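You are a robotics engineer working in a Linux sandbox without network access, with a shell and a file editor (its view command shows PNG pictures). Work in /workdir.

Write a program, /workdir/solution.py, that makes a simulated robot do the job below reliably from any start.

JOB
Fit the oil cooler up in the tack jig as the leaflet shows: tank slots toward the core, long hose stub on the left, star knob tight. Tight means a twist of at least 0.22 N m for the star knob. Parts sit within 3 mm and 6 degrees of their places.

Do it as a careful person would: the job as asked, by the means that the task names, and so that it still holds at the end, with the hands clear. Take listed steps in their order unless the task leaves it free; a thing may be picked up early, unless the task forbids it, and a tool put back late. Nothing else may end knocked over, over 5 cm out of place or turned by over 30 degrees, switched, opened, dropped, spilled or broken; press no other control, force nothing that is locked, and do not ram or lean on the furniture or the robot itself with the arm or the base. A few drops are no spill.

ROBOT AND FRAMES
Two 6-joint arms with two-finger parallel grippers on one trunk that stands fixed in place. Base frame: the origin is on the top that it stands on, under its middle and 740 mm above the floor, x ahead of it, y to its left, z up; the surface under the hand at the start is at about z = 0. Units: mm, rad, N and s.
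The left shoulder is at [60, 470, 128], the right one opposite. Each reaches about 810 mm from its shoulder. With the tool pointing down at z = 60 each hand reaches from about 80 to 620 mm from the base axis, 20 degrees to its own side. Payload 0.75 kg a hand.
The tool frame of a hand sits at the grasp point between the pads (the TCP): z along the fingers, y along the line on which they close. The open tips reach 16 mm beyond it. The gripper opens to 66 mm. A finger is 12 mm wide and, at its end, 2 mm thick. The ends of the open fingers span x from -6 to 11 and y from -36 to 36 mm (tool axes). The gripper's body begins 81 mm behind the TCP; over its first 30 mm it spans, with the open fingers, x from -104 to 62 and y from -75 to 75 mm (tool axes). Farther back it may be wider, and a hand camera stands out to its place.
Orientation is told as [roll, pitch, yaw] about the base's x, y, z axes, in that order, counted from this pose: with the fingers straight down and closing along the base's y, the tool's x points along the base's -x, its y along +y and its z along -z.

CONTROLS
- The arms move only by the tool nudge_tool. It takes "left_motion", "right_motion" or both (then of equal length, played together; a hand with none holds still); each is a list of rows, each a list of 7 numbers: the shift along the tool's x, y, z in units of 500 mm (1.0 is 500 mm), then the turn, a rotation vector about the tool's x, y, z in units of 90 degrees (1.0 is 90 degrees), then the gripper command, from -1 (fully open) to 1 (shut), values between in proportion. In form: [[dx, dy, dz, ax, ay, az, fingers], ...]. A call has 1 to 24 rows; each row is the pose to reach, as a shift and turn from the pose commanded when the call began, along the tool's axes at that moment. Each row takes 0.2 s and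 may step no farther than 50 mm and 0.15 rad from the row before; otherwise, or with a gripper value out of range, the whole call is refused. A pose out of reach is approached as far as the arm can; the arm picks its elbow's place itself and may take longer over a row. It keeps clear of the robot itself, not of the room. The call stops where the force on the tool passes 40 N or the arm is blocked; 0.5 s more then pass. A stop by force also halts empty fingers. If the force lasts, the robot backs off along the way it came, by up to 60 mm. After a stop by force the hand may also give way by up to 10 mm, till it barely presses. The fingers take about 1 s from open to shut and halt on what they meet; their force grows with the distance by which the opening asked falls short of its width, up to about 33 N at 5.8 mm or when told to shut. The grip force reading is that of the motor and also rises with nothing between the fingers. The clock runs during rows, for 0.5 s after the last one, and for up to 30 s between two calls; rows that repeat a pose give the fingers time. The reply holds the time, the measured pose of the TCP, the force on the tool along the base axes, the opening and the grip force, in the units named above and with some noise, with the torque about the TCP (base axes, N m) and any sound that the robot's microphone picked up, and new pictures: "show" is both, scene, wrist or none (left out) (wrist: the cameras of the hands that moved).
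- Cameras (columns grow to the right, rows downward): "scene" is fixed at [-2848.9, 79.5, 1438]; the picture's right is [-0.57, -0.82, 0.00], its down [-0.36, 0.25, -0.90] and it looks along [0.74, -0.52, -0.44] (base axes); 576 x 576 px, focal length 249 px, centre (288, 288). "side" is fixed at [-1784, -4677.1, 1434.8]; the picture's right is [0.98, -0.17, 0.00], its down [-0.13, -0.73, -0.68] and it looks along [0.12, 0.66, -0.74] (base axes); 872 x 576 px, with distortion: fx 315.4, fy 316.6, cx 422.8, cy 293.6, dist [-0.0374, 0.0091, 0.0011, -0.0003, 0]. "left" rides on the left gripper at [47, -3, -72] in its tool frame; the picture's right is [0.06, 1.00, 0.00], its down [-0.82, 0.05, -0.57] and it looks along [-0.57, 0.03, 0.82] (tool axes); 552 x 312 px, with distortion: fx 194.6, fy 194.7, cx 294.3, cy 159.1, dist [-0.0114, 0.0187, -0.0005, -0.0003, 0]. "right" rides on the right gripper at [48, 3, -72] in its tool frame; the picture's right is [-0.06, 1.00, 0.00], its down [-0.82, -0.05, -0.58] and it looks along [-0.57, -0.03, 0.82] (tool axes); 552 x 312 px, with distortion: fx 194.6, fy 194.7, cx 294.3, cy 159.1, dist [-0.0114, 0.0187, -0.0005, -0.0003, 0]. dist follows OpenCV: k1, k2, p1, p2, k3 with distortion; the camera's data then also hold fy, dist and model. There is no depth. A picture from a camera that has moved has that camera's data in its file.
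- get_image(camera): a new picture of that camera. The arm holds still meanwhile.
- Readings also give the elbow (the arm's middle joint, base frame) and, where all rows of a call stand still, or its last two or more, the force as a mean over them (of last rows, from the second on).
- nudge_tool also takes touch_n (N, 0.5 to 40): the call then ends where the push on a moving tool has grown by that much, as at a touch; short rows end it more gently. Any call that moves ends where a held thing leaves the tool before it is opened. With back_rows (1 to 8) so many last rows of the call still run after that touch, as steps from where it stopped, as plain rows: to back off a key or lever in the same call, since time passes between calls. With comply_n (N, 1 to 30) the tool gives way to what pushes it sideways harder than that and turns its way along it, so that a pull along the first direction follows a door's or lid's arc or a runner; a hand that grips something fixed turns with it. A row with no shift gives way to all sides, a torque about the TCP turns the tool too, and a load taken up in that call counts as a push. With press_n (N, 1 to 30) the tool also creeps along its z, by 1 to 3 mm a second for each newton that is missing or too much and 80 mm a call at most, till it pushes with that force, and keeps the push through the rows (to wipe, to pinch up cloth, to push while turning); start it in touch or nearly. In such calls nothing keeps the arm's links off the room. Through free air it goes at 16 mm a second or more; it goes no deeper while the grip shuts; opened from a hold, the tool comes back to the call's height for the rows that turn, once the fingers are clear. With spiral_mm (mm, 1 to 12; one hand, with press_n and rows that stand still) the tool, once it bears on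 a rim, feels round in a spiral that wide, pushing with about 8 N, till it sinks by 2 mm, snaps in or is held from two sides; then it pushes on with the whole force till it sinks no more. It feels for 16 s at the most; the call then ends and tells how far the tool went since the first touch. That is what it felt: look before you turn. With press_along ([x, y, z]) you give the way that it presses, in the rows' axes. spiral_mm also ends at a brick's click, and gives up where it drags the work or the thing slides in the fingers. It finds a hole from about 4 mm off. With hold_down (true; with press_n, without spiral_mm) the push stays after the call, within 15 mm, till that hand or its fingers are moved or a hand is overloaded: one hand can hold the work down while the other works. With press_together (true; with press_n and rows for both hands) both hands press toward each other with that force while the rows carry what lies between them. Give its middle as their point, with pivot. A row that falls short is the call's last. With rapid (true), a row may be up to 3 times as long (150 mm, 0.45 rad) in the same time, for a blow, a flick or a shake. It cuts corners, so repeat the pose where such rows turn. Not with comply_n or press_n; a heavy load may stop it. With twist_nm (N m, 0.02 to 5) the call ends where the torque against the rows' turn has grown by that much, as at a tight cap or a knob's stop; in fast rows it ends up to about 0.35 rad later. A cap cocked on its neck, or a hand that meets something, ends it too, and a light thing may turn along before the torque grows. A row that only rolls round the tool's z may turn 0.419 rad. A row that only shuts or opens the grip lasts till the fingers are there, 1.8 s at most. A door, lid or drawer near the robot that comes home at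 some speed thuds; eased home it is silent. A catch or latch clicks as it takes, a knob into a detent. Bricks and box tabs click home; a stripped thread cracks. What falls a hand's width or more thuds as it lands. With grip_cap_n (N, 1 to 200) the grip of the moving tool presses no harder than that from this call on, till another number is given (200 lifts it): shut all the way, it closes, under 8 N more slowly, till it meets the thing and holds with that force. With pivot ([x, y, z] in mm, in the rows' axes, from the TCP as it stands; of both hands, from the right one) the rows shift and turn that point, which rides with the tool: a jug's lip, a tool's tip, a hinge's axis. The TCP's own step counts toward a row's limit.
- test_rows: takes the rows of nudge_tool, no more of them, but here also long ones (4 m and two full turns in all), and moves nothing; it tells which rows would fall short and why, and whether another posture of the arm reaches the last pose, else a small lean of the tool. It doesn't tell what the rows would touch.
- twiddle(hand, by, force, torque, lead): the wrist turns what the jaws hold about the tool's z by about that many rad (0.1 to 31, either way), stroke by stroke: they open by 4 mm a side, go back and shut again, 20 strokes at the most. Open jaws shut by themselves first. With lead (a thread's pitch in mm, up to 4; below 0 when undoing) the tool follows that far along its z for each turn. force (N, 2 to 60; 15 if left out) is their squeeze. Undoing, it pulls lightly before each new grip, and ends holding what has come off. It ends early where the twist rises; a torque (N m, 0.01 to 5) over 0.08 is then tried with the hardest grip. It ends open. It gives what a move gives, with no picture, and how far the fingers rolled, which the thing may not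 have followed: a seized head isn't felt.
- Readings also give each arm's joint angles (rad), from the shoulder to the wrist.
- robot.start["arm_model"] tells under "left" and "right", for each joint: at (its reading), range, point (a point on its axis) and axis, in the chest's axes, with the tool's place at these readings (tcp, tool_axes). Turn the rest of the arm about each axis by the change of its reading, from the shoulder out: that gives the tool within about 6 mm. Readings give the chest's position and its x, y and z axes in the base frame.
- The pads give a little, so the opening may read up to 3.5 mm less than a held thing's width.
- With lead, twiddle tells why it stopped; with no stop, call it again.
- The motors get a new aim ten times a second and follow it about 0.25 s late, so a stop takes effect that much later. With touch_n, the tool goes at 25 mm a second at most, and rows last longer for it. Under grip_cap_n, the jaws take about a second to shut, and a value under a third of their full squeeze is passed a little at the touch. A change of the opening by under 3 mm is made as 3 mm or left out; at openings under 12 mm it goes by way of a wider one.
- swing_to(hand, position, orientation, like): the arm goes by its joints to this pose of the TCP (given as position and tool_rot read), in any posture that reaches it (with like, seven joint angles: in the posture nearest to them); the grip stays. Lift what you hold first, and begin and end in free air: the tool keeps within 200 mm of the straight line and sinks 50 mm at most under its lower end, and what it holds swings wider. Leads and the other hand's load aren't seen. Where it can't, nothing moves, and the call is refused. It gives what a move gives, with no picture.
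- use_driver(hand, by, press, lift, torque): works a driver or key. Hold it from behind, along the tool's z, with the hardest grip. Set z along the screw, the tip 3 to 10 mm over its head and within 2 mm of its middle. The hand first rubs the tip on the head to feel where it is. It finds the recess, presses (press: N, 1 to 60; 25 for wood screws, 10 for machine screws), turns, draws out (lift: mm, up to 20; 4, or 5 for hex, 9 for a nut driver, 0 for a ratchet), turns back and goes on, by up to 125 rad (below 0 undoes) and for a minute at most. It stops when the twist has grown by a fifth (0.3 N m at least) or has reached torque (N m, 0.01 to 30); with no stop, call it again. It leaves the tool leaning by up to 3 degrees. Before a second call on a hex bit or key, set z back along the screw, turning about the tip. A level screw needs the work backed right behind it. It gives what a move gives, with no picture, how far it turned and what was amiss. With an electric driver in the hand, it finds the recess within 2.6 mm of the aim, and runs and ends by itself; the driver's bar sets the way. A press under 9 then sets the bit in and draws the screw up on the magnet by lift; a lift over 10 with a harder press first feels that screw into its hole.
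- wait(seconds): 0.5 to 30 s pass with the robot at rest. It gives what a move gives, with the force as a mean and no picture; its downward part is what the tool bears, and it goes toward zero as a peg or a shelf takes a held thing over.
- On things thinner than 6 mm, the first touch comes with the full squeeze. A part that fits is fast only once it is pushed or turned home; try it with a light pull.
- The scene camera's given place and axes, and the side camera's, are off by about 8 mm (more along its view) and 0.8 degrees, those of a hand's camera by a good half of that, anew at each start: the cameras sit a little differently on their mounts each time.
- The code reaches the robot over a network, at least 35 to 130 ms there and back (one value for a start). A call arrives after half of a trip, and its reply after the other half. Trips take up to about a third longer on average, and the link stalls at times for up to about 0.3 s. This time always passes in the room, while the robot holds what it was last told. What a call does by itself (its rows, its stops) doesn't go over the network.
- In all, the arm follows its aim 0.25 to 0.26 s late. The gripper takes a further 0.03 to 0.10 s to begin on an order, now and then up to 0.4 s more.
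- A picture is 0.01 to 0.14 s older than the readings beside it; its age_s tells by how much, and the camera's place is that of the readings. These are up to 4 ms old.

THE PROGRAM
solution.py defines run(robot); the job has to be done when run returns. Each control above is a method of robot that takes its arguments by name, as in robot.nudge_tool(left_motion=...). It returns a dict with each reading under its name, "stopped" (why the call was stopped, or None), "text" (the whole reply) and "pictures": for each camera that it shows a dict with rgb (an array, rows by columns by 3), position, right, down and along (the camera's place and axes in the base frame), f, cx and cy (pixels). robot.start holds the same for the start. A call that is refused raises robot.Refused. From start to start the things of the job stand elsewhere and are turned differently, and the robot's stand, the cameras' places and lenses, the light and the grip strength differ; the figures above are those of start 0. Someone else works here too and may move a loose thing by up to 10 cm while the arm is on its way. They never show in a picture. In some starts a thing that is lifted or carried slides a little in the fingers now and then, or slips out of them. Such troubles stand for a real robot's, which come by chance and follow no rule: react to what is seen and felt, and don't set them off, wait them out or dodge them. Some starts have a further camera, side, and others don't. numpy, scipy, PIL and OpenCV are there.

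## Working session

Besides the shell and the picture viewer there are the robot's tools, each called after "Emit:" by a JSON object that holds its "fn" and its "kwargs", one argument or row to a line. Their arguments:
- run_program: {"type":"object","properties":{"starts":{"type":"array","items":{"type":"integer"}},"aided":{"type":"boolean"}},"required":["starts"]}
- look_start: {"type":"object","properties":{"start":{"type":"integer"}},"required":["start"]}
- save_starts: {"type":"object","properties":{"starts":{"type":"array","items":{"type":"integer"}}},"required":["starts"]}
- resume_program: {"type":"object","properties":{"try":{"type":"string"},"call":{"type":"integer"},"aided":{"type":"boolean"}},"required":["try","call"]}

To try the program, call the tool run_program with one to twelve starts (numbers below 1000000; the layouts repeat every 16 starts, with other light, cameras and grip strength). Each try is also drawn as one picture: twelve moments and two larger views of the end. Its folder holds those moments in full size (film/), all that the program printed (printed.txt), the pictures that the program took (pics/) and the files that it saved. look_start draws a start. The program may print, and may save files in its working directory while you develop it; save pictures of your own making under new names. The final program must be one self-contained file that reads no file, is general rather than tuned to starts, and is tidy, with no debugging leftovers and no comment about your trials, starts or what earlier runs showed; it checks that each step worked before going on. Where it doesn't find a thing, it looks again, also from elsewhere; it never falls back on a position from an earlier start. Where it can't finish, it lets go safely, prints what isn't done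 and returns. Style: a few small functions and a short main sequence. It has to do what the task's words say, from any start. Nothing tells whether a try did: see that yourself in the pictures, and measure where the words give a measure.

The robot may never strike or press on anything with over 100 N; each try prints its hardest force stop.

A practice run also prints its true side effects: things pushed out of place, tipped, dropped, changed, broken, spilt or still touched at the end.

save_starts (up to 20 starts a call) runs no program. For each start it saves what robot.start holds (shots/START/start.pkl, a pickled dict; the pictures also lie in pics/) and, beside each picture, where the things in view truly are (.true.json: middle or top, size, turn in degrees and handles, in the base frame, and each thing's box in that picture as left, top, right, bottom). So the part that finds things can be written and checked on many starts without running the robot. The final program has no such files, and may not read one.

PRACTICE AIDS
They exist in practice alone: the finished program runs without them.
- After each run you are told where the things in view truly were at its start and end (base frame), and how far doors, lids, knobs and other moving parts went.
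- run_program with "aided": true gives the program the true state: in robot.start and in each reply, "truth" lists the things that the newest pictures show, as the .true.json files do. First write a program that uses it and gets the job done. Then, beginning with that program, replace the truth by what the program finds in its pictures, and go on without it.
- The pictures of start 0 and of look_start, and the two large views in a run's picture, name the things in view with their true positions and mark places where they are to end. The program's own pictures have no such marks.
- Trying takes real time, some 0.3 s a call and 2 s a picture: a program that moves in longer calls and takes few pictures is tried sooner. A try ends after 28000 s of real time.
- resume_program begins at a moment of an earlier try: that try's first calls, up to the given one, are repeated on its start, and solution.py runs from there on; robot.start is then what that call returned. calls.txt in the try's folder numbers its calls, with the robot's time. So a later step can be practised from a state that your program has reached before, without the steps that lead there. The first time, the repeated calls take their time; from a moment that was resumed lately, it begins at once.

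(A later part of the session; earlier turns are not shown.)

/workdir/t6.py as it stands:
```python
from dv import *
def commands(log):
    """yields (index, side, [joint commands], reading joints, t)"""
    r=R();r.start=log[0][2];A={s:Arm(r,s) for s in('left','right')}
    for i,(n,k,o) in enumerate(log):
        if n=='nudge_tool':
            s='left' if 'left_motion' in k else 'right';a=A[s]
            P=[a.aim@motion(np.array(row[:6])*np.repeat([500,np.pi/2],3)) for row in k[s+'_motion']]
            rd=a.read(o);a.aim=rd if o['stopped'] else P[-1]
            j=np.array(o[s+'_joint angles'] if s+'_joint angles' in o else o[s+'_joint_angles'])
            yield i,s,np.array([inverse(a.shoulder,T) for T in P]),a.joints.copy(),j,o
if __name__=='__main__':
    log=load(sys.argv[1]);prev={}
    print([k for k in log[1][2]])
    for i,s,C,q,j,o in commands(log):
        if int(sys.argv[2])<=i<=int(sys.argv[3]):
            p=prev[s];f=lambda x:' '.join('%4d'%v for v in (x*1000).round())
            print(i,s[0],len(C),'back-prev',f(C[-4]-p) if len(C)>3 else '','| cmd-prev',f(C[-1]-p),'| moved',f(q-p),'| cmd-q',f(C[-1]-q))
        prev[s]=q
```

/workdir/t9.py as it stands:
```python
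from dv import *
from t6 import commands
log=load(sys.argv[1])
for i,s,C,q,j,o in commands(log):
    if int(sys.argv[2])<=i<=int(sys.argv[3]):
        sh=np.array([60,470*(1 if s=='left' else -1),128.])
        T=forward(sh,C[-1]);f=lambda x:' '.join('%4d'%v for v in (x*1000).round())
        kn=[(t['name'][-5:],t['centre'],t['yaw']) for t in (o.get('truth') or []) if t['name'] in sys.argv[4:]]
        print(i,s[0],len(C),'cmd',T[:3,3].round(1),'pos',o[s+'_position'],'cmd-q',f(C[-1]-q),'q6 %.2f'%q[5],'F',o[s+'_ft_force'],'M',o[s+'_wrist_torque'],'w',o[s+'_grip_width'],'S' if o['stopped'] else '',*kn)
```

```bash
cd /workdir && grep -h "SEATED\|FINAL" runs/015_start{2,4,6,7,10}/notes.txt | cut -c1-150 | sed 's/  */ /g'
```

```text
#54 SEATED foot plate [-0. -0.6 0.4 -0.1 -0.4 0.3] ('foot plate', [249.0, 162.0, 20.0], 90.0)
#58 FINAL foot plate q 0.77 [-0.1 -0.7 0.4 -0.2 -0.3 0.5] ('foot plate', [249.0, 162.0, 20.0], 90.0)
#123 SEATED foot plate [-0.7 0. 0.4 -0.2 -0.1 -0.2] ('foot plate', [248.0, -61.0, 20.0], -90.0)
#127 FINAL foot plate q 0.81 [-0.3 -0. 0.3 -0.2 -0. -0.1] ('foot plate', [248.0, -61.0, 20.0], -90.0)
#146 SEATED core [ 1.6 -0.1 1.8 -0.1 -1.1 -0.2] ('small core', [248.0, 51.0, 57.0], 90.0)
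#150 FINAL core q 0.84 [ 2.3 -0.1 1.6 -0. -1.1 -0.2] ('small core', [248.0, 52.0, 57.0], 90.0)
#171 SEATED tank [-0. -0.6 -0.3 -0.3 -0.3 0.1] ('slotted tank', [249.0, 149.0, 54.0], 90.0)
#175 FINAL tank q 0.79 [-0. -0.8 -0.7 -0.3 -0.2 0.1] ('slotted tank', [249.0, 149.0, 54.0], 90.0)
#203 SEATED tank [-0.4 -0.6 -0.1 -0.3 -0. -0.2] ('slotted tank', [248.0, -48.0, 54.0], -90.0)
#207 FINAL tank q 0.80 [-0. -1.1 -0.9 0.1 -0.2 -0. ] ('slotted tank', [247.0, -49.0, 54.0], -90.0)
#227 SEATED lid [-0.5 -0.8 -0.4 -0. 0.5 -0.1] ('slotted tank', [249.0, 149.0, 54.0], 90.0)
#231 FINAL lid q 0.64 [-0.1 -0.3 -1. -0.1 0.3 0.2] ('slotted tank', [249.0, 149.0, 54.0], 90.0)
#250 SEATED lid [ 0.5 -0. -0.4 -0. 0.4 -0.1] ('tank lid', [248.0, -50.0, 93.0], -90.0)
#254 FINAL lid q 0.75 [-0.4 -0.4 -0.7 -0.1 0.4 -0.2] ('slotted tank', [248.0, -49.0, 54.0], -90.0)
#270 SEATED long hose stub [-1.3 -1.1 0.5 -0.3 -0.1 -0.1] ('tank lid', [250.0, 148.0, 92.0], -90.0)
#274 FINAL long hose stub q 0.53 [-0.1 -0.6 0. -0.4 0.3 -0.1] ('slotted tank', [249.0, 149.0, 54.0], 90.0)
#291 SEATED short boss [-0.1 -0. 0.1 0.3 -0.1 -0.3] ('slotted tank', [248.0, -49.0, 54.0], -90.0)
#295 FINAL short boss q 0.51 [ 0. 0.6 -0.6 0.2 -0.2 -0.3] ('slotted tank', [248.0, -49.0, 54.0], -90.0)
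#57 SEATED foot plate [-0.1 -0.5 0.8 0. -0.3 0.1] ('foot plate', [249.0, 161.0, 20.0], 90.0)
#61 FINAL foot plate q 0.67 [ 0.6 -0.1 1.1 0.1 -0.1 0.4] ('foot plate', [248.0, 162.0, 20.0], 90.0)
#77 SEATED foot plate [-0.8 -0.4 0.1 -0.1 -0.2 -0.1] ('foot plate', [248.0, -61.0, 20.0], -90.0)
#81 FINAL foot plate q 0.75 [-0.4 -0.5 -0. 0. -0.2 -0.1] ('foot plate', [248.0, -62.0, 20.0], -90.0)
#98 SEATED core [-1.1 -0.1 0.3 -0.2 0.3 0. ] ('small core', [248.0, 49.0, 55.0], 90.0)
#102 FINAL core q 0.84 [-0.9 -0.2 0.4 -0.1 0.2 -0.1] ('small core', [248.0, 49.0, 55.0], 90.0)
#124 SEATED tank [-0.3 -1.1 0.2 -0.2 -0.3 0.4] ('slotted tank', [249.0, 148.0, 54.0], 90.0)
#128 FINAL tank q 0.64 [ 0.1 -1. -0.1 -0.2 -0.2 0.2] ('slotted tank', [249.0, 148.0, 54.0], 90.0)
#188 SEATED tank [-0.4 -0.4 0.3 0.1 -0.2 -0.1] ('slotted tank', [248.0, -49.0, 54.0], -90.0)
#192 FINAL tank q 0.74 [-0.5 -0.3 -0.4 0.1 -0.3 -0. ] ('slotted tank', [248.0, -49.0, 54.0], -90.0)
#214 SEATED lid [-0.3 0.8 7.9 -0. 0.8 -0. ] ('slotted tank', [249.0, 148.0, 54.0], 90.0)
#225 SEATED lid [-0.8 0.2 7.3 -0.5 1.8 -0.3] ('slotted tank', [250.0, 147.0, 54.0], 90.0)
#238 SEATED lid [ 1. 0.2 4.4 -0.1 -1. 0. ] ('slotted tank', [250.0, 147.0, 54.0], 91.0)
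#242 SEATED lid [-2.2 -0.3 6.6 -0.3 3.3 0.4] ('slotted tank', [250.0, 147.0, 54.0], 90.0)
#247 SEATED lid [ 0.5 -0.1 4.1 -0.5 0.3 0.1] ('slotted tank', [250.0, 147.0, 54.0], 91.0)
#253 SEATED lid [-1.7 -0.5 5.3 -0.5 3.1 -0.1] ('slotted tank', [250.0, 147.0, 54.0], 91.0)
#317 SEATED lid [-0.3 -0.8 -0.7 -0.2 0.5 0.2] ('slotted tank', [250.0, 148.0, 54.0], 91.0)
#321 FINAL lid q 0.55 [-0.2 -0.6 -0.7 -0.2 0.3 0.4] ('slotted tank', [250.0, 148.0, 54.0], 91.0)
#339 SEATED lid [-0.4 0.1 1.3 0.2 -0. -0.2] ('slotted tank', [248.0, -49.0, 54.0], -90.0)
#343 FINAL lid q 0.54 [ 0.2 -0.6 0.5 0.3 0.2 -0.1] ('slotted tank', [247.0, -49.0, 54.0], -90.0)
#356 SEATED long hose stub [-0.7 -0.7 -0.2 -0.5 -0. 0.1] ('tank lid', [250.0, 147.0, 92.0], 91.0)
#360 FINAL long hose stub q 0.41 [-0.4 -0.7 -0.3 -0.5 0.1 0.1] ('long hose stub', [250.0, 147.0, 112.0], 91.0)
#376 SEATED short boss [-0.5 0.2 -0. -0.2 -0.8 0.1] ('slotted tank', [248.0, -49.0, 54.0], -90.0)
#380 FINAL short boss q 0.64 [-0.2 -0.3 -0.5 -0.1 -0.8 0.1] ('tank lid', [247.0, -49.0, 92.0], 90.0)
#56 SEATED foot plate [-0.1 -0.7 0.6 -0.2 -0.6 0.4] ('foot plate', [249.0, 161.0, 20.0], 90.0)
#60 FINAL foot plate q 0.73 [-0.5 -0.7 0.5 -0.2 -0.5 0.5] ('foot plate', [249.0, 161.0, 20.0], 90.0)
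#78 SEATED foot plate [-0.3 -0.5 0. 0. -0.2 -0.1] ('foot plate', [248.0, -62.0, 20.0], -90.0)
#82 FINAL foot plate q 0.82 [-0.3 -0.5 -0.2 -0.1 -0.2 -0.1] ('foot plate', [248.0, -62.0, 20.0], -90.0)
#99 SEATED core [ 1.4 -0.2 1.9 -0.1 -1.2 -0.1] ('small core', [248.0, 51.0, 57.0], -90.0)
#103 SEATED core [ 1.7 -0.4 1.9 -0. -1.2 -0.1] ('small core', [249.0, 51.0, 57.0], -90.0)
#109 SEATED core [ 1.4 -0.7 1.8 -0.3 -1.1 -0. ] ('small core', [249.0, 51.0, 57.0], -90.0)
#113 FINAL core q 0.81 [ 1.5 -0.7 1.7 -0.2 -1.2 0. ] ('small core', [249.0, 51.0, 57.0], -90.0)
#138 SEATED tank [-0.4 -1.2 -0. -0.2 -0.3 0.2] ('slotted tank', [249.0, 149.0, 54.0], 90.0)
#142 FINAL tank q 0.77 [-0.2 -1.2 -0.7 -0.1 -0.2 0.2] ('slotted tank', [249.0, 149.0, 54.0], 90.0)
#156 SEATED tank [-0.4 -0.5 -0.2 0.1 -0.3 -0.2] ('slotted tank', [247.0, -49.0, 54.0], -90.0)
#160 FINAL tank q 0.78 [ 0.1 -0.7 -0.7 0.1 -0.2 -0.1] ('slotted tank', [247.0, -49.0, 54.0], -90.0)
#176 SEATED lid [-0.2 -0.5 1.2 -0.2 0.9 -0.3] ('slotted tank', [249.0, 149.0, 54.0], 90.0)
#180 FINAL lid q 0.57 [ 0.1 0.1 -0.4 -0.2 0.6 0.1] ('slotted tank', [249.0, 149.0, 54.0], 90.0)
#203 SEATED lid [0.9 1.6 0.4 0.3 0.3 0.1] ('slotted tank', [249.0, -50.0, 54.0], -90.0)
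#207 FINAL lid q 0.70 [ 0.2 1.6 -1.3 0.3 0.1 -0.3] ('tank lid', [249.0, -50.0, 92.0], 90.0)
#222 SEATED long hose stub [-0.4 -0.4 0.6 -0.5 -0.3 0.2] ('slotted tank', [249.0, 148.0, 54.0], 90.0)
#226 FINAL long hose stub q 0.45 [ 0.3 -0.2 0.5 -0.2 -0.3 0.2] ('tank lid', [249.0, 148.0, 92.0], -90.0)
#243 SEATED short boss [-0.9 -0.7 0.7 -0.6 -0. -0.1] ('tank lid', [248.0, -49.0, 92.0], 90.0)
#247 FINAL short boss q 0.52 [-0.3 -0.2 0.5 -0.6 0.1 -0.1] ('slotted tank', [249.0, -49.0, 54.0], -90.0)
#53 SEATED foot plate [-0.4 -0.6 0.3 -0.2 -0.4 0.1] ('foot plate', [249.0, 162.0, 20.0], 90.0)
#57 FINAL foot plate q 0.73 [-0.5 -0.7 0.2 -0.1 -0.3 0.1] ('foot plate', [249.0, 162.0, 20.0], 90.0)
#74 SEATED foot plate [ 0.1 0.2 0.3 0.1 -0.2 0.2] ('foot plate', [248.0, -62.0, 20.0], -90.0)
#78 FINAL foot plate q 0.76 [ 0.1 0.2 0.2 0.1 -0.2 0.2] ('foot plate', [248.0, -62.0, 20.0], -90.0)
#98 SEATED core [ 0.2 -0.1 1.5 -0.4 -1.2 -0.2] ('small core', [248.0, 50.0, 57.0], 90.0)
#102 FINAL core q 0.80 [ 0.3 -0.5 1.2 -0.2 -1.4 -0.1] ('small core', [248.0, 50.0, 57.0], 90.0)
#124 SEATED tank [-0.4 -1.1 0.4 -0. 0.2 -0.1] ('slotted tank', [249.0, 149.0, 54.0], 90.0)
#128 FINAL tank q 0.74 [-0.6 -1.1 -0.3 -0.1 -0. -0.2] ('slotted tank', [249.0, 149.0, 54.0], 90.0)
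#190 SEATED tank [ 0. 0.1 0.3 -0.2 -0.3 0.1] ('slotted tank', [248.0, -49.0, 54.0], -90.0)
#194 FINAL tank q 0.72 [-0.1 -0.3 -0.4 -0. -0.3 0.2] ('slotted tank', [248.0, -49.0, 54.0], -90.0)
#56 SEATED foot plate [-0.4 -0.6 0.3 -0.1 -0.4 0.1] ('foot plate', [199.0, 211.0, 20.0], 90.0)
#60 FINAL foot plate q 0.71 [-0.4 -0.5 0.4 -0.1 -0.3 0.3] ('foot plate', [199.0, 211.0, 20.0], 90.0)
#355 SEATED foot plate [-0.7 -0.5 0.2 -0.1 -0.2 -0.1] ('foot plate', [198.0, -11.0, 20.0], -90.0)
#359 FINAL foot plate q 0.73 [-0.3 -0.5 0. 0. -0.1 -0. ] ('foot plate', [197.0, -12.0, 20.0], -90.0)
#378 SEATED core [ 0.6 -0.1 1.8 -0.2 -1.4 0.2] ('small core', [198.0, 100.0, 57.0], -90.0)
#382 SEATED core [ 1. -0.4 1.9 -0.3 -1.4 0. ] ('small core', [198.0, 101.0, 57.0], -90.0)
#390 SEATED core [ 0.7 -0.5 1.6 -0.1 -1.4 0. ] ('small core', [198.0, 101.0, 57.0], -90.0)
#394 FINAL core q 0.85 [ 0.9 -0.5 1.4 -0.1 -1.4 -0. ] ('small core', [199.0, 101.0, 57.0], -90.0)
#420 SEATED tank [-2.2 -1.7 10.1 -0.7 0.7 -0.3] ('slotted tank', [200.0, 201.0, 67.0], 90.0)
#427 SEATED tank [-2.8 -1.5 10. -0.5 0.8 -0.1] ('slotted tank', [200.0, 201.0, 67.0], 90.0)
#434 SEATED tank [ 0.1 -1.1 0.8 0.2 -0.5 0.3] ('slotted tank', [199.0, 199.0, 54.0], 90.0)
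#438 FINAL tank q 0.76 [-0.1 -0.9 0.5 0. -0.4 0.2] ('slotted tank', [199.0, 199.0, 54.0], 90.0)
#459 SEATED tank [-0.4 -1. 0.4 0.1 -0.1 0.1] ('slotted tank', [197.0, 1.0, 54.0], -90.0)
#463 FINAL tank q 0.66 [-0.4 -0.9 -0.2 -0. -0.2 0.1] ('slotted tank', [197.0, 1.0, 54.0], -90.0)
#479 SEATED lid [-0.6 -0.2 -0.4 -0.1 0.7 0.2] ('slotted tank', [199.0, 199.0, 54.0], 90.0)
#483 FINAL lid q 0.70 [ 0.3 -0.1 -1.7 -0.1 0.7 0.5] ('slotted tank', [199.0, 199.0, 54.0], 90.0)
#496 SEATED lid [ 1.8 0.5 2.4 -0.1 2.6 -0.3] ('tank lid', [197.0, -1.0, 94.0], -91.0)
#506 SEATED lid [ 1.3 1.1 0.2 0.5 0.3 -0.1] ('slotted tank', [198.0, 0.0, 54.0], -90.0)
#510 FINAL lid q 0.62 [ 0.7 -0. -0.6 0.5 0.1 -0.1] ('slotted tank', [197.0, 0.0, 54.0], -90.0)
#563 SEATED long hose stub [ 0.3 -0.5 0.9 -0.6 -1.8 0. ] ('tank lid', [200.0, 198.0, 92.0], -89.0)
#567 FINAL long hose stub q 0.61 [ 1. -0.7 0.7 -0.5 -1.6 0. ] ('tank lid', [200.0, 198.0, 92.0], -89.0)
#582 SEATED short boss [-1.5 -0.1 0.7 -0.1 -1. -0.2] ('slotted tank', [197.0, 1.0, 54.0], -90.0)
#586 FINAL short boss q 0.62 [-0.8 -0.4 0.4 -0.1 -0.9 -0.2] ('slotted tank', [197.0, 1.0, 54.0], -90.0)
#623 SEATED strap [ 0.9 -0.5 -0. 0.2 0.5 0.1] ('hold-down strap', [232.0, 100.0, 103.0], -90.0)
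#627 FINAL strap q 0.69 [ 0.5 -0.1 -0.3 0.2 0.4 -0.1] ('hold-down strap', [232.0, 100.0, 103.0], -90.0)
#665 SEATED star knob [-1.9 -1. 7.8 -0.6 -1.6 0.2] ('star knob', [241.0, 97.0, 136.0], 150.0)
#670 SEATED star knob [ 1.6 0.2 1.4 -0.2 -1.2 -0.5] ('star knob', [240.0, 100.0, 129.0], 149.0)
#721 FINAL star knob q 0.28 [ -2.8 -1.7 -0.4 -9.4 0.3 -96.4] ('star knob', [240.0, 100.0, 122.0], 121.0)
```

```bash
cd /workdir && python3 t9.py 015_start4 129 137 'slotted tank' | cut -c1-250; sed -n '/^#128/,/^#176/p' runs/015_start4/notes.txt | cut -c1-220; echo; python3 t9.py 015_start7 130 138 'slotted tank'| cut -c1-250; sed -n '/^#128/,/^#177/p' runs/015_start7/notes.txt | cut -c1-220; sed -n 130,140p runs/015_start7/calls.txt | cut -c1-200
```

```text
129 l 18 cmd [241.5 433.8 283.3] pos [244.6, 432.9, 282.8] cmd-q   -2   -9    6    4    5   -5 q6 0.01 F [4.6, -2.4, 1.8] M [0.01, -0.17, 0.04] w 49.1  (' tank', [249.0, 148.0, 54.0], 90.0) (' tank', [399.0, -279.0, 38.0], -163.0)
130 r 22 cmd [ 403.3 -276.7  105.6] pos [403.6, -276.1, 109.9] cmd-q    4   11   -1  -10    3   12 q6 0.20 F [0.4, 0.9, 2.8] M [-0.14, 0.07, 0.03] w 54.0  (' tank', [249.0, 148.0, 54.0], 90.0) (' tank', [399.0, -279.0, 38.0], -163.0)
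132 r 6 cmd [ 402.6 -277.7   88. ] pos [402.4, -276.5, 91.5] cmd-q    5   11   -4  -16    6   12 q6 0.21 F [0.7, -0.6, 2.8] M [-0.04, 0.13, 0.02] w 54.0  (' tank', [249.0, 148.0, 54.0], 90.0) (' tank', [399.0, -279.0, 38.0], -163.0)
133 r 6 cmd [ 402.4 -277.7   68.9] pos [402.3, -276.0, 72.5] cmd-q    4   10   -1  -16    3   11 q6 0.21 F [1.0, 0.5, 2.3] M [-0.02, 0.15, -0.02] w 54.0  (' tank', [249.0, 148.0, 54.0], 90.0) (' tank', [399.0, -279.0, 38.0], -163.0)
134 r 5 cmd [ 402.4 -277.7   68.9] pos [402.3, -276.1, 71.8] cmd-q    4   10   -4  -16    7   11 q6 0.21 F [2.6, 1.3, 6.6] M [0.0, 0.28, 0.0] w 39.1  (' tank', [249.0, 148.0, 54.0], 90.0) (' tank', [399.0, -277.0, 38.0], -163.0)
135 r 24 cmd [247.8 -56.8 112.6] pos [400.1, -277.1, 196.0] cmd-q  631  255  -86   -8 -173 -637 q6 0.22 F [-0.1, 0.0, -0.7] M [-0.02, -0.07, 0.0] w 0.0 S (' tank', [249.0, 148.0, 54.0], 90.0) (' tank', [397.0, -274.0, 38.0], -163.0)
136 r 5 cmd [ 400.1 -277.1  196. ] pos [400.0, -276.8, 195.9] cmd-q    0    0    0   -2    1    1 q6 0.22 F [0.8, 0.1, 1.2] M [-0.08, 0.03, -0.01] w 10.0  (' tank', [249.0, 148.0, 54.0], 90.0) (' tank', [397.0, -274.0, 38.0], -163.0)
137 r 12 cmd [ 239.5 -434.4  283.4] pos [241.7, -435.0, 282.8] cmd-q    9   -4    2   -3    6    7 q6 0.00 F [4.2, 0.5, 0.6] M [0.04, -0.15, -0.03] w 10.0  (' tank', [249.0, 148.0, 54.0], 90.0) (' tank', [397.0, -274.0, 38.0], -163.0)
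#128 FINAL tank q 0.64 [ 0.1 -1.  -0.1 -0.2 -0.2  0.2] ('slotted tank', [249.0, 148.0, 54.0], 90.0)
#128 PLAN tank right 31.04 tilt 0 [246.36 -49.87  16.  ]
#131 spot tank right q 0.73 156 moved [ 0.3  0.3  0.9  0.   0.2 -0.2] at [ 396.75 -279.84    0.86] ('slotted tank', [399.0, -279.0, 38.0], -163.0)
#131   err [-1.   1.   1.6 -0.1  0.3 -0.6] trim [  2.   1.  -8. -13.   9.   9.]
#133   down err [ 0.4  1.4  0.9 -0.3  0.2  0.2]
#134   width 39.10 40
#135    [135 nudge_tool] stopped in row 6 (right hand): the held thing left the tool; the commanded pose is now the measured one ['stopped in row 6 (right hand): the held thing left the tool; the commanded pose is now th
#135 TROUBLE the tank is not in the hand
#173 found lid 0.76 [ 370. -176.]
#173 found long hose stub 0.76 [160. 204.]
#173 found strap 0.75 [ 224. -188.]
#173 found short boss 0.74 [ 456. -254.]
#173 found lid 0.74 [490. 164.]
#173 found tank 0.71 [ 396. -274.]
#173 found star knob 0.46 [ 258. -338.]
#175 spot tank right q 0.65 158 moved [1.1 0.2 0.2 0.1 0.1 0.1] at [ 394.22 -274.47    0.22] ('slotted tank', [397.0, -274.0, 38.0], -163.0)
#175 SLOTS 0.00 0.15 yaw -162.28 ('slotted tank', [397.0, -274.0, 38.0], -163.0)
#175 PLAN tank right 30.86 tilt 0 [246.36 -49.87  16.  ]
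#177 spot tank right q 0.77 156 moved [ 0.1  0.3  0.6  0.1  0.2 -0. ] at [ 394.19 -274.81    0.79] ('slotted tank', [397.0, -274.0, 38.0], -163.0)
#177   err [-1.   0.   1.   0.1  0.2 -0.1] trim [-2. -1. -4.  1.  8. -1.]
#179   down err [-0.7  0.7  0.2 -0.1  0.3  0.4]
#180   width 39.10 40
#183   held q 0.71 0.71 117 [ 0.3 -0.4  0.6  0.3 -0.  -0.2] w 39.10 scene q 0.61 560 [-1.1 -0.7 -0.3 -0.3 -0.  -0.1] EST tank [-0.3  0.3  0.3]
#185   held q 0.68 0.68 117 [ 0.  -0.1 -0.1 -0.1 -0.  -0. ] w 39.10 scene q 0.65 479 [-1.5 -0.5 -0.3 -0.4 -0.  -0. ] EST tank [-0.8 -0.1  0.7]
#185 align tank [ 0.3 -0.6 -1.3 -0.  -0.2 -0. ] trim [-3. -9. -5. 12.  5. -4.]
#188   held q 0.70 0.70 118 [ 0.4 -0.   0.2  0.  -0.3  0. ] w 39.10 scene q 0.67 354 [-1.2 -0.4 -0.2 -0.3 -0.1  0. ] EST tank [-0.6  0.   0.3]
#188 SEATED tank [-0.4 -0.4  0.3  0.1 -0.2 -0.1] ('slotted tank', [248.0, -49.0, 54.0], -90.0)
#192 FINAL tank q 0.74 [-0.5 -0.3 -0.4  0.1 -0.3 -0. ] ('slotted tank', [248.0, -49.0, 54.0], -90.0)
#192 PLAN lid left 30.97 tilt 0 [245.79 147.89  86.  ]
#196 spot lid left q 0.55 112 moved [ 0.4 -0.4  1.1  0.   0.2 -0.1] at [490.21 165.23   1.15] ('tank lid', [493.0, 164.0, 6.0], -8.0)
#196   err [-4.1 -0.6  3.2 -0.1  0.5  0.1] trim [  1. -20.  21.  -5.  -8.  -3.]
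#198 spot lid left q 0.58 112 moved [-0.1 -0.   0.1  0.   0.2 -0. ] at [490.28 165.26   1.24] ('tank lid', [493.0, 164.0, 6.0], -8.0)
#198   err [ 0.3 -0.5  0.   0.3  0.5  0. ] trim [  0. -21.  22.   1. -11.  -6.]
#200   down err [-0.5  2.3  0.6 -0.2  0.   0. ]
#201   width 39.30 40
#204   held q 0.44 0.38 89 [ 2.6 -0.9  1.   0.1 -2.3 -0.5] w 39.10 scene q 0.60 590 [ 0.2 -0.1  0.3 -0.1  0.   0. ] EST lid [3.1 1.6 3.3]
#206   held q 0.42 0.47 89 [ 0.3 -0.1  0.3 -0.  -0.7  0.1] w 39.10 scene q 0.58 566 [-0.  -0.2  0.4 -0.   0.1  0. ] EST lid [3.3 0.8 3.5]
#206 align lid [ 0.5 -1.   0.5  0.1 -0.6  0.4] trim [ -2. -11.   2.  -6.  -1.  -2.]
#208   held q 0.47 0.50 88 [ 1.1  0.1  1.3 -0.  -1.7  0.3] w 39.10 scene q 0.59 550 [-0.1 -0.2  0.3 -0.1  0.1 -0. ] EST lid [4.2 1.2 5.1]
#208 align lid [ 1.4 -0.7  1.2 -0.2 -1.5  0.1] trim [ -3. -10.  -1.  -6.   4.  -8.]
#210   held q 0.38 0.41 88 [ 0.4  0.1  1.2 -0.   3.   0.2] w 39.20 scene q 0.59 504 [-0.2 -0.1  0.3 -0.1  0.1  0. ] EST lid [5.  1.  5.9]
#210 align lid [-1.7  1.1  3.6  0.   3.3  0.1] trim [-2. -9.  4. -3.  1. -6.]
#212   held q 0.44 0.44 87 [-0.3 -0.  -0.3  0.   0.2 -0.2] w 39.10 scene q 0.59 557 [ 0.1 -0.1  0.3 -0.   0.1 -0. ] EST lid [4.2 1.1 4.8]
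#212 align lid [ 0.5  0.2 -1.2 -0.2  0.  -0.2] trim [ 0. -9.  2. -7.  3. -3.]
#214   held q 0.47 0.47 87 [-0.3 -0.1 -0.4 -0.   0.4 -0. ] w 39.10 scene q 0.54 541 [ 0.7 -0.1  1.  -0.  -0.2 -0. ] EST lid [4.5 1.6 4. ]
#214 SEATED lid [-0.3  0.8  7.9 -0.   0.8 -0. ] ('slotted tank', [249.0, 148.0, 54.0], 90.0)
#216   held q 0.42 0.42 88 [-0.8 -0.2 -1.   0.   1.2  0. ] w 39.10 scene q 0.64 580 [ 0.  -0.3  0.4 -0.1  0.1 -0. ] EST lid [3.7 1.3 3.4]
#216 align lid [-1.1  0.4 -0.5  0.1  0.7  0.2] trim [  0. -10.   3.  -7.   0.  -1.]
#218   held q 0.44 0.48 88 [ 0.4  0.1  0.4  0.  -0.7  0.1] w 39.10 scene q 0.61 608 [ 0.  -0.3  0.4 -0.1  0.2 -0. ] EST lid [3.9 1.9 4.6]
#218 align lid [ 1.1  0.  -0.3  0.1 -0.7  0.3] trim [-1. -9. -0. -6.  2. -1.]
#220   held q 0.41 0.47 87 [ 0.6  0.1  0.8 -0.  -1.1  0.1] w 39.10 scene q 0.60 596 [ 0.1 -0.3  0.4 -0.1  0.2 -0. ] EST lid [4.6 1.6 4.9]
#220 align lid [ 0.9 -1.3  1.1  0.1 -1.3  0.1] trim [ -4. -11.   3.  -6.  -1.  -3.]
#222   held q 0.42 0.42 87 [-0.6 -0.1 -0.5 -0.   1.1 -0.1] w 39.10 scene q 0.60 554 [-0.  -0.3  0.4 -0.2  0.2 -0. ] EST lid [4.3 1.6 4.1]
#222 align lid [-0.5 -0.3 -0.8 -0.   1.2 -0.2] trim [ -5. -11.   3.  -5.  -1.  -7.]
#225   held q 0.42 0.42 89 [-0.2 -0.1  0.4 -0.   1.1 -0.1] w 39.20 scene q 0.55 544 [ 0.1 -0.2  0.4 -0.2  0.1  0. ] EST lid [3.  1.1 4.4]
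#225 SEATED lid [-0.8  0.2  7.3 -0.5  1.8 -0.3] ('slotted tank', [250.0, 147.0, 54.0], 90.0)
#227   held q 0.43 0.44 89 [-0.7 -0.2 -1.1  0.   1.6  0.1] w 39.10 scene q 0.62 587 [ 0.2 -0.2  0.3 -0.2  0.1 -0. ] EST lid [2.6 1.5 3.4]
#227 align lid [-0.1  1.7 -2.  -0.   1.7  0.3] trim [-2. -8. -5. -4.  5. -1.]
#229   held q 0.40 0.42 88 [ 0.  -0.  -0.1 -0.  -0.4  0.2] w 39.10 scene q 0.62 646 [ 0.1 -0.2  0.3 -0.1  0.2 -0. ] EST lid [3.2 1.5 3. ]
#229 align lid [-0.4 -1.3  0.7  0.1 -0.3 -0. ] trim [-4. -9. -2. -4.  4. -6.]
#231   held q 0.45 0.43 88 [ 0.2  0.1  0.2 -0.  -0.4  0. ] w 39.10 scene q 0.63 622 [ 0.1 -0.3  0.3 -0.1  0.1 -0. ] EST lid [3.2 0.8 2.6]
#231 align lid [ 0.6  0.9 -1.6  0.  -0.6 -0. ] trim [ -3. -10.  -3.  -5.   4.  -5.]
#233   held q 0.41 0.41 89 [ 0.1  0.1  0.6 -0.1  0.  -0. ] w 39.10 scene q 0.62 621 [ 0.1 -0.4  0.4 -0.1  0.2 -0. ] EST lid [3.1 1.9 3.2]
#233 align lid [-1.5 -0.   0.9 -0.1  0.2  0. ] trim [ -2. -11.  -0.  -4.   5.  -4.]
#235   held q 0.44 0.44 88 [ 0.2 -0.   0.2 -0.  -0.4  0. ] w 39.10 scene q 0.61 635 [ 0.2 -0.2  0.4 -0.1  0.2 -0. ] EST lid [3.2 1.7 3.5]
#235 align lid [ 0.7 -0.2  1.2 -0.2 -0.3  0.1] trim [-2. -9. -1. -6.  5. -3.]
#238   held q 0.41 0.42 89 [-0.  -0.1 -0.2 -0.1 -1.2 -0.1] w 39.20 scene q 0.62 566 [ 0.2 -0.3  0.4 -0.2  0.1 -0. ] EST lid [2.7 1.  3.4]
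#238 SEATED lid [ 1.   0.2  4.4 -0.1 -1.   0. ] ('slotted tank', [250.0, 147.0, 54.0], 91.0)
#240   held q 0.40 0.41 88 [-0.3 -0.1 -0.4 -0.  -0.1  0.1] w 39.10 scene q 0.62 585 [ 0.2 -0.3  0.6 -0.1  0.2  0. ] EST lid [2.7 1.1 2.4]
#240 align lid [-0.2  0.2  0.   0.2 -0.2 -0.1] trim [-2. -9.  0. -5.  2. -5.]
#242   held q 0.43 0.44 88 [-0.1  0.1  1.  -0.   2.9  0.2] w 39.10 scene q 0.53 549 [ 0.1 -0.3  0.4 -0.2  0.1 -0.1] EST lid [2.7 1.6 3.8]
#242 SEATED lid [-2.2 -0.3  6.6 -0.3  3.3  0.4] ('slotted tank', [250.0, 147.0, 54.0], 90.0)
#244   held q 0.45 0.46 88 [-0.2 -0.1 -0.5 -0.   0.3  0.1] w 39.10 scene q 0.62 636 [ 0.3 -0.4  0.4 -0.1  0.1 -0. ] EST lid [2.2 1.1 3.1]
#244 align lid [-0.5 -0.5 -0.5  0.1  0.3  0.3] trim [ -3. -11.   2.  -4.   2.  -3.]
#247   held q 0.44 0.47 89 [-0.1 -0.1 -0.6 -0.  -0.4 -0. ] w 39.20 scene q 0.60 566 [ 0.3 -0.3  0.3 -0.2  0.1 -0.1] EST lid [2.3 0.7 2.2]
#247 SEATED lid [ 0.5 -0.1  4.1 -0.5  0.3  0.1] ('slotted tank', [250.0, 147.0, 54.0], 91.0)
#249   held q 0.43 0.43 87 [-0.1 -0.1 -0.1 -0.1  0.2 -0. ] w 39.10 scene q 0.63 590 [ 0.2 -0.1  0.4 -0.1  0.2 -0. ] EST lid [2.  1.2 2.1]
#249 align lid [ 1.2  0.1 -0.  -0.   0.  -0.2] trim [-3. -8. -2. -5.  2. -4.]
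#251   held q 0.47 0.45 87 [-0.  -0.  -0.  -0.  -0.3  0. ] w 39.10 scene q 0.62 610 [ 0.1 -0.2  0.3 -0.1  0.2 -0. ] EST lid [2.5 1.1 2.3]
#251 align lid [-0.3  0.   0.2 -0.1 -0.3 -0.3] trim [-2. -8. -2. -6.  3. -7.]
#253   held q 0.44 0.44 88 [-0.4  0.1  0.3 -0.   2.6  0. ] w 39.10 scene q 0.60 580 [ 0.3 -0.   0.4 -0.2  0.1 -0.1] EST lid [2.3 1.4 2.4]
#253 SEATED lid [-1.7 -0.5  5.3 -0.5  3.1 -0.1] ('slotted tank', [250.0, 147.0, 54.0], 91.0)
#253 TROUBLE the lid does not go into its seat
#256   held q 0.56 0.57 88 [-0.6 -0.2 -0.4  0.1  1.7  0. ] w 39.10
#299 found lid 0.80 [152. 124.]
#299 found lid 0.75 [ 370. -176.]
#299 found short boss 0.75 [ 456. -254.]
#299 found long hose stub 0.74 [162. 204.]
#299 found strap 0.73 [ 224. -188.]
#299 found star knob 0.48 [ 258. -338.]
#299 PLAN lid left 27.76 tilt 0 [245.79 147.89  86.  ]
#302 spot lid left q 0.51 112 moved [-0.5 -0.8  0.3  0.   0.1  0.3] at [151.23 125.55   0.33] ('tank lid', [154.0, 126.0, 6.0], 180.0)
#302   err [-0.  -1.9  0.7 -0.3  0.1  0.2] trim [ -5. -10.   1.  -7.  -3.  -3.]
#304   down err [-0.5  1.1 -0.6  0.2 -0.2  0.2]
#305   width 39.20 40
#308   held q 0.45 0.52 91 [ 0.7 -0.2 -2.3  0.   2.  -0.2] w 39.10 scene q 0.60 616 [-0.2 -0.3  0.2 -0.1  0.2 -0. ] EST lid [1.6 1.  1.5]
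#310   held q 0.42 0.47 92 [-1.1 -0.5 -1.8  0.1  1.6 -0.1] w 39.10 scene q 0.60 648 [ 0.  -0.2  0.1 -0.1  0.2 -0. ] EST lid [ 0.7  0.7 -0.1]
#310 align lid [-2.2 -0.1 -1.2  0.4  1.6  0. ] trim [ -3. -10.   4.  -3.  -1.  -3.]
#312   held q 0.50 0.51 92 [-0.4 -0.2 -0.4  0.1  1.2  0.1] w 39.10 scene q 0.60 635 [ 0.3 -0.2  0.1 -0.1  0.3 -0. ] EST lid [ 0.7  0.5 -0.2]
#312 align lid [ 0.8 -1.4 -1.2 -0.1  1.1  0.1] trim [ -4. -10.   2.  -6.   1.  -3.]
#314   held q 0.49 0.49 92 [-0.3  0.  -0.4  0.   0.3 -0.2] w 39.10 scene q 0.61 639 [ 0.2 -0.4  0.2 -0.1  0.3 -0.1] EST lid [ 0.3  0.5 -0.5]
#314 align lid [-0.5  0.6 -0.5 -0.   0.3 -0. ] trim [ -3. -10.   2.  -6.   1.  -0.]
#317   held q 0.52 0.53 90 [-0.1 -0.2  0.4  0.   0.1  0.3] w 39.10 scene q 0.64 579 [ 0.5 -0.1  0.3 -0.1  0.1 -0. ] EST lid [ 0.5  0.1 -0.7]
#317 SEATED lid [-0.3 -0.8 -0.7 -0.2  0.5  0.2] ('slotted tank', [250.0, 148.0, 54.0], 91.0)
#321 FINAL lid q 0.55 [-0.2 -0.6 -0.7 -0.2  0.3  0.4] ('slotted tank', [250.0, 148.0, 54.0], 91.0)
#321 PLAN lid right 28.17 tilt 0 [245.91 -49.03  86.  ]
#325 spot lid right q 0.59 112 moved [1.4 0.7 0.4 0.  0.2 0. ] at [ 368.84 -177.44    0.35] ('tank lid', [371.0, -176.0, 6.0], 29.0)
#325   err [-3.1  0.8 -2.8 -0.5  0.   0.4] trim [-0. -7.  2.  5. -0. -4.]
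#327 spot lid right q 0.60 112 moved [-0.  -0.   0.2  0.   0.1  0. ] at [ 368.83 -177.4     0.59] ('tank lid', [371.0, -176.0, 6.0], 29.0)
#327   err [-0.3  0.3 -1.1 -0.1 -0.2 -0.1] trim [-1. -4.  1.  5.  2. -3.]
#329   down err [ 1.1  0.1  1.9 -0.1 -0.2 -0. ]
#330   width 39.20 40
#332   held q 0.56 0.56 91 [-0.2 -0.3 -0.2  0.2  0.8 -0.1] w 39.20 scene q 0.66 577 [-1.6 -0.5 -0.1 -0.3  0.  -0. ] EST lid [-1.9 -0.2 -0.9]
#334   held q 0.55 0.55 91 [ 0.2  0.1  0.3  0.1 -0.5 -0.1] w 39.20 scene q 0.61 600 [-1.4 -0.2 -0.1 -0.2  0.1  0. ] EST lid [-1.6  0.1 -0.5]
#334 align lid [ 1.3  0.  -0.5  0.1 -0.7 -0.5] trim [-3. -6. -5. 12.  9. -8.]
#336   held q 0.54 0.54 91 [-0.1 -0.  -0.1  0.1  0.2 -0. ] w 39.20 scene q 0.63 577 [-1.7 -0.2 -0.  -0.2  0.1 -0.1] EST lid [-1.5 -0.5 -0.6]
#336 align lid [ 0.3 -0.6 -0.6 -0.1  0.1  0. ] trim [-3. -6. -6. 11.  8. -8.]
#339   held q 0.49 0.49 90 [ 0.2 -0.  -0.1  0.1 -0.6 -0.1] w 39.20 scene q 0.56 541 [-1.2  0.1  0.1 -0.2 -0.1 -0.1] EST lid [-1.2  0.1 -0.7]
#339 SEATED lid [-0.4  0.1  1.3  0.2 -0.  -0.2] ('slotted tank', [248.0, -49.0, 54.0], -90.0)
#343 FINAL lid q 0.54 [ 0.2 -0.6  0.5  0.3  0.2 -0.1] ('slotted tank', [247.0, -49.0, 54.0], -90.0)
#343 PLAN long hose stub left 9.28 tilt 0 [246.39 147.74  90.  ]
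#346 spot long hose stub left q 0.54 89 moved [ 0.7 -0.3  1.5 -0.   0.1  0. ] at [160.74 204.82   1.49] ('long hose stub', [164.0, 205.0, 22.0], 121.0)
#346   err [ 0.1  1.2  0.1 -0.1 -0.2  0.3] trim [-5. -3. -1. -8.  1. -6.]
#348   down err [-0.3  1.6  2.  -0.2  0.2 -0.3]
#349   width 17.20 18.80
#351   held q 0.53 0.58 56 [ 0.4 -0.9 -0.5  0.6 -0.6 -0. ] w 17.20 scene q 0.58 596 [ 0.1 -0.5  0.1 -0.2  0.2 -0.1] EST stub [2.1 0.3 1.3]
#353   held q 0.59 0.59 56 [ 1.  -0.2  0.3 -0.  -1.  -0. ] w 17.20 scene q 0.60 573 [ 0.2 -0.4 -0.  -0.1  0.  -0.1] EST stub [2.2 0.3 2. ]
#353 align long hose stub [ 0.9  0.   2.  -0.1 -0.8 -0.4] trim [-2. -9.  3. -8. -0. -3.]
#356   held q 0.58 0.57 56 [-0.8 -0.  -0.9  0.1 -0.6  0. ] w 17.20 scene q 0.54 512 [ 0.8 -0.9  0.5 -0.4 -0.3 -0.2] EST stub [ 1.9  0.8 -0.2]
#356 SEATED long hose stub [-0.7 -0.7 -0.2 -0.5 -0.   0.1] ('tank lid', [250.0, 147.0, 92.0], 91.0)
#360 FINAL long hose stub q 0.41 [-0.4 -0.7 -0.3 -0.5  0.1  0.1] ('long hose stub', [250.0, 147.0, 112.0], 91.0)
#360 PLAN short boss right 28.86 tilt 0 [245.19 -49.29  90.  ]
#364 spot short boss right q 0.62 66 moved [ 1.8 -0.2  1.2  0.   0.  -0. ] at [ 454.82 -254.43    1.25] ('short threaded boss', [457.0, -254.0, 12.0], -3.0)
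#364   err [-2.4  0.7  0.  -0.7 -0.3 -0.2] trim [-1. -4. -7. -0.  9.  1.]
#366   down err [-0.7  0.1 -2.1 -0.3 -0.1  0.5]
#367   width 23.90 26
#369   held q 0.65 0.66 47 [ 0.8 -0.1 -1.1  0.  -0.9  0. ] w 23.80 scene q 0.63 605 [-1.2 -0.1 -0.  -0.2 -0.  -0. ] EST boss [-0.5 -0.   0.9]
#371   held q 0.70 0.70 47 [ 0.  -0.  -0.1  0.1 -0.1  0. ] w 23.80 scene q 0.65 550 [-1.2 -0.3  0.  -0.2 -0.1 -0. ] EST boss [-0.8 -0.6  0.2]
#371 align short boss [-0.2 -0.9 -0.8  0.  -0.2  0.2] trim [-4. -4. -8. 10. 10. -4.]
#373   held q 0.71 0.71 47 [-0.   0.  -0.1  0.  -0.1  0. ] w 23.80 scene q 0.65 551 [-1.2  0.  -0.1 -0.2 -0.  -0. ] EST boss [-0.3 -0.3  0.4]
#373 align short boss [ 0.4 -0.6 -0.6  0.  -0.3 -0.2] trim [ -5.  -5.  -8.  11.  10. -10.]
#376   held q 0.67 0.67 47 [ 0.3 -0.  -0.1  0.  -1.1  0. ] w 23.90 scene q 0.64 523 [-0.9 -0.1  0.2 -0.2 -0.3 -0. ] EST boss [-0.2 -0.5 -0. ]
#376 SEATED short boss [-0.5  0.2 -0.  -0.2 -0.8  0.1] ('slotted tank', [248.0, -49.0, 54.0], -90.0)
#380 FINAL short boss q 0.64 [-0.2 -0.3 -0.5 -0.1 -0.8  0.1] ('tank lid', [247.0, -49.0, 92.0], 90.0)
#380 PLAN strap right 55.65 tilt 0 [ 116.74 -111.67    0.  ]
#382 spot strap right q 0.69 161 moved [ 0.9 -2.  -0.2  0.1  0.2  0.3] at [ 221.85 -189.51   -0.18] ('hold-down strap', [225.0, -187.0, 5.0], -150.0)
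#382   err [-1.3 -2.4 -1.1  0.2  0.2  0.3] trim [ -5.  -3.  -8.  12.  10. -11.]
#384 spot strap right q 0.71 167 moved [ 0.1 -0.1 -0.1  0.   0.1 -0. ] at [ 221.84 -189.61   -0.31] ('hold-down strap', [225.0, -187.0, 5.0], -150.0)
#384   err [-0.2  0.2  0.1 -0.   0.   0.1] trim [ -5.  -4.  -8.  12.  11. -13.]
#386   down err [ 0.5 -1.1 -1.1 -0.   0.2  0.2]
#387   width 25.70 26
#390   held q 0.64 0.64 140 [ 0.7  1.1  0.5 -0.2  0.2 -0.2] w 25.70
#395 PLAN strap left 37.37 tilt 0 [278.75  49.33  98.  ]
#396 TROUBLE there is no free way for the left arm
#432 found strap 0.76 [ 116. -108.]
#432 found star knob 0.47 [ 258. -338.]
#432 PLAN strap left 36.42 tilt 0 [278.75  49.33  98.  ]
#432 TROUBLE there is no free way for the left arm
#468 found strap 0.77 [ 116. -108.]
#468 found star knob 0.47 [ 256. -338.]
#468 PLAN strap left 36.55 tilt 0 [278.75  49.33  98.  ]
#468 TROUBLE there is no free way for the left arm
#504 found strap 0.76 [ 116. -108.]
#504 found star knob 0.47 [ 256. -338.]
#504 PLAN strap left 36.55 tilt 0 [278.75  49.33  98.  ]
#504 TROUBLE there is no free way for the left arm
#540 found strap 0.77 [ 116. -108.]
#540 found star knob 0.47 [ 258. -338.]
#540 PLAN strap left 36.46 tilt 0 [278.75  49.33  98.  ]
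#540 TROUBLE there is no free way for the left arm
#576 found strap 0.77 [ 116. -108.]
#576 found star knob 0.48 [ 258. -338.]
#576 PLAN strap left 36.50 tilt 0 [278.75  49.33  98.  ]
#576 TROUBLE there is no free way for the left arm
#612 found strap 0.78 [ 116. -108.]
#612 found star knob 0.48 [ 256. -338.]

130 r 24 cmd [ 482.4 -188.4  115.1] pos [483.1, -189.3, 117.2] cmd-q    5    5   -1   -8    1    3 q6 -1.22 F [3.8, 2.3, 2.0] M [-0.14, 0.1, 0.01] w 54.1  (' tank', [249.0, 149.0, 54.0], 90.0) (' tank', [482.0, -191.0, 38.0], -81.0)
131 r 4 cmd [ 481.1 -186.7  108.6] pos [482.2, -187.6, 112.7] cmd-q    5    4    6   -7   -6    4 q6 -1.22 F [-2.1, -1.5, 0.6] M [0.03, -0.1, 0.0] w 54.1  (' tank', [249.0, 149.0, 54.0], 90.0) (' tank', [482.0, -191.0, 38.0], -81.0)
133 r 6 cmd [ 480.7 -186.8   89. ] pos [481.1, -187.2, 92.5] cmd-q    4    7   -1   -8    0    4 q6 -1.23 F [0.2, -0.5, 2.5] M [-0.17, 0.11, 0.0] w 54.1  (' tank', [249.0, 149.0, 54.0], 90.0) (' tank', [482.0, -191.0, 38.0], -81.0)
134 r 6 cmd [ 480.7 -186.8   70. ] pos [481.7, -186.4, 75.9] cmd-q    4   10    3   -9   -2    6 q6 -1.23 F [0.5, 0.6, 2.1] M [-0.14, 0.09, 0.01] w 54.1  (' tank', [249.0, 149.0, 54.0], 90.0) (' tank', [482.0, -191.0, 38.0], -81.0)
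135 r 5 cmd [ 480.7 -186.8   70. ] pos [481.1, -186.3, 74.0] cmd-q    3    7    2   -9   -2    4 q6 -1.22 F [0.6, 0.9, 4.7] M [-0.04, 0.15, -0.01] w 39.1  (' tank', [249.0, 149.0, 54.0], 90.0) (' tank', [482.0, -191.0, 38.0], -81.0)
136 r 24 cmd [245.4 -57.7 115.6] pos [479.3, -188.4, 190.0] cmd-q  560 -200  575   -8 -383  721 q6 -1.22 F [5.6, 3.0, 3.3] M [-0.11, 0.19, 0.0] w 0.0 S (' tank', [249.0, 149.0, 54.0], 90.0) (' tank', [483.0, -197.0, 38.0], -77.0)
137 r 5 cmd [ 479.3 -188.4  190. ] pos [479.2, -188.5, 189.8] cmd-q    0    1   -2    0    1    0 q6 -1.22 F [4.7, 2.2, 1.7] M [-0.06, 0.18, 0.01] w 10.0  (' tank', [249.0, 149.0, 54.0], 90.0) (' tank', [483.0, -197.0, 38.0], -77.0)
138 r 19 cmd [ 234.8 -435.4  284.5] pos [235.4, -434.9, 284.4] cmd-q    3    5   -1   -5    9    8 q6 -0.09 F [4.5, 1.6, 2.2] M [0.04, -0.12, 0.03] w 10.0  (' tank', [249.0, 149.0, 54.0], 90.0) (' tank', [483.0, -197.0, 38.0], -77.0)
#128 FINAL tank q 0.74 [-0.6 -1.1 -0.3 -0.1 -0.  -0.2] ('slotted tank', [249.0, 149.0, 54.0], 90.0)
#128 PLAN tank right 28.99 tilt 0 [244.69 -48.99  16.  ]
#132 spot tank right q 0.82 156 moved [ 0.4  0.3  0.4 -0.1 -0.  -0.2] at [ 479.77 -188.18   -2.59] ('slotted tank', [482.0, -191.0, 38.0], -81.0)
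#132   err [ 0.3 -0.7 -0.3 -0.   0.2  0.2] trim [  4.  -8.   2. -13.   0.   3.]
#134   down err [-0.7  0.9 -1.7  0.2 -0.1 -0.2]
#135   width 39.10 40
#136    [136 nudge_tool] stopped in row 5 (right hand): the held thing left the tool; the commanded pose is now the measured one ['stopped in row 5 (right hand): the held thing left the tool; the commanded pose is now th
#136 TROUBLE the tank is not in the hand
#174 found short boss 0.78 [ 394. -248.]
#174 found strap 0.77 [418. 106.]
#174 found lid 0.76 [158. -64.]
#174 found long hose stub 0.73 [246. 476.]
#174 found tank 0.73 [ 480. -196.]
#174 found lid 0.68 [502.  68.]
#174 found star knob 0.53 [ 372. -314.]
#177 spot tank right q 0.79 154 moved [-0.6  0.3 -3.  -0.1 -0.1  0.2] at [ 480.56 -194.23   -2.98] ('slotted tank', [483.0, -197.0, 38.0], -77.0)
130 277.4 s nudge_tool
131 278.8 s nudge_tool
132 278.9 s get_image
133 280.9 s nudge_tool
134 282.7 s nudge_tool
135 284.8 s nudge_tool
136 287.6 s nudge_tool
137 289.4 s nudge_tool
138 294.0 s nudge_tool
139 296.4 s nudge_tool
140 296.5 s get_image
```

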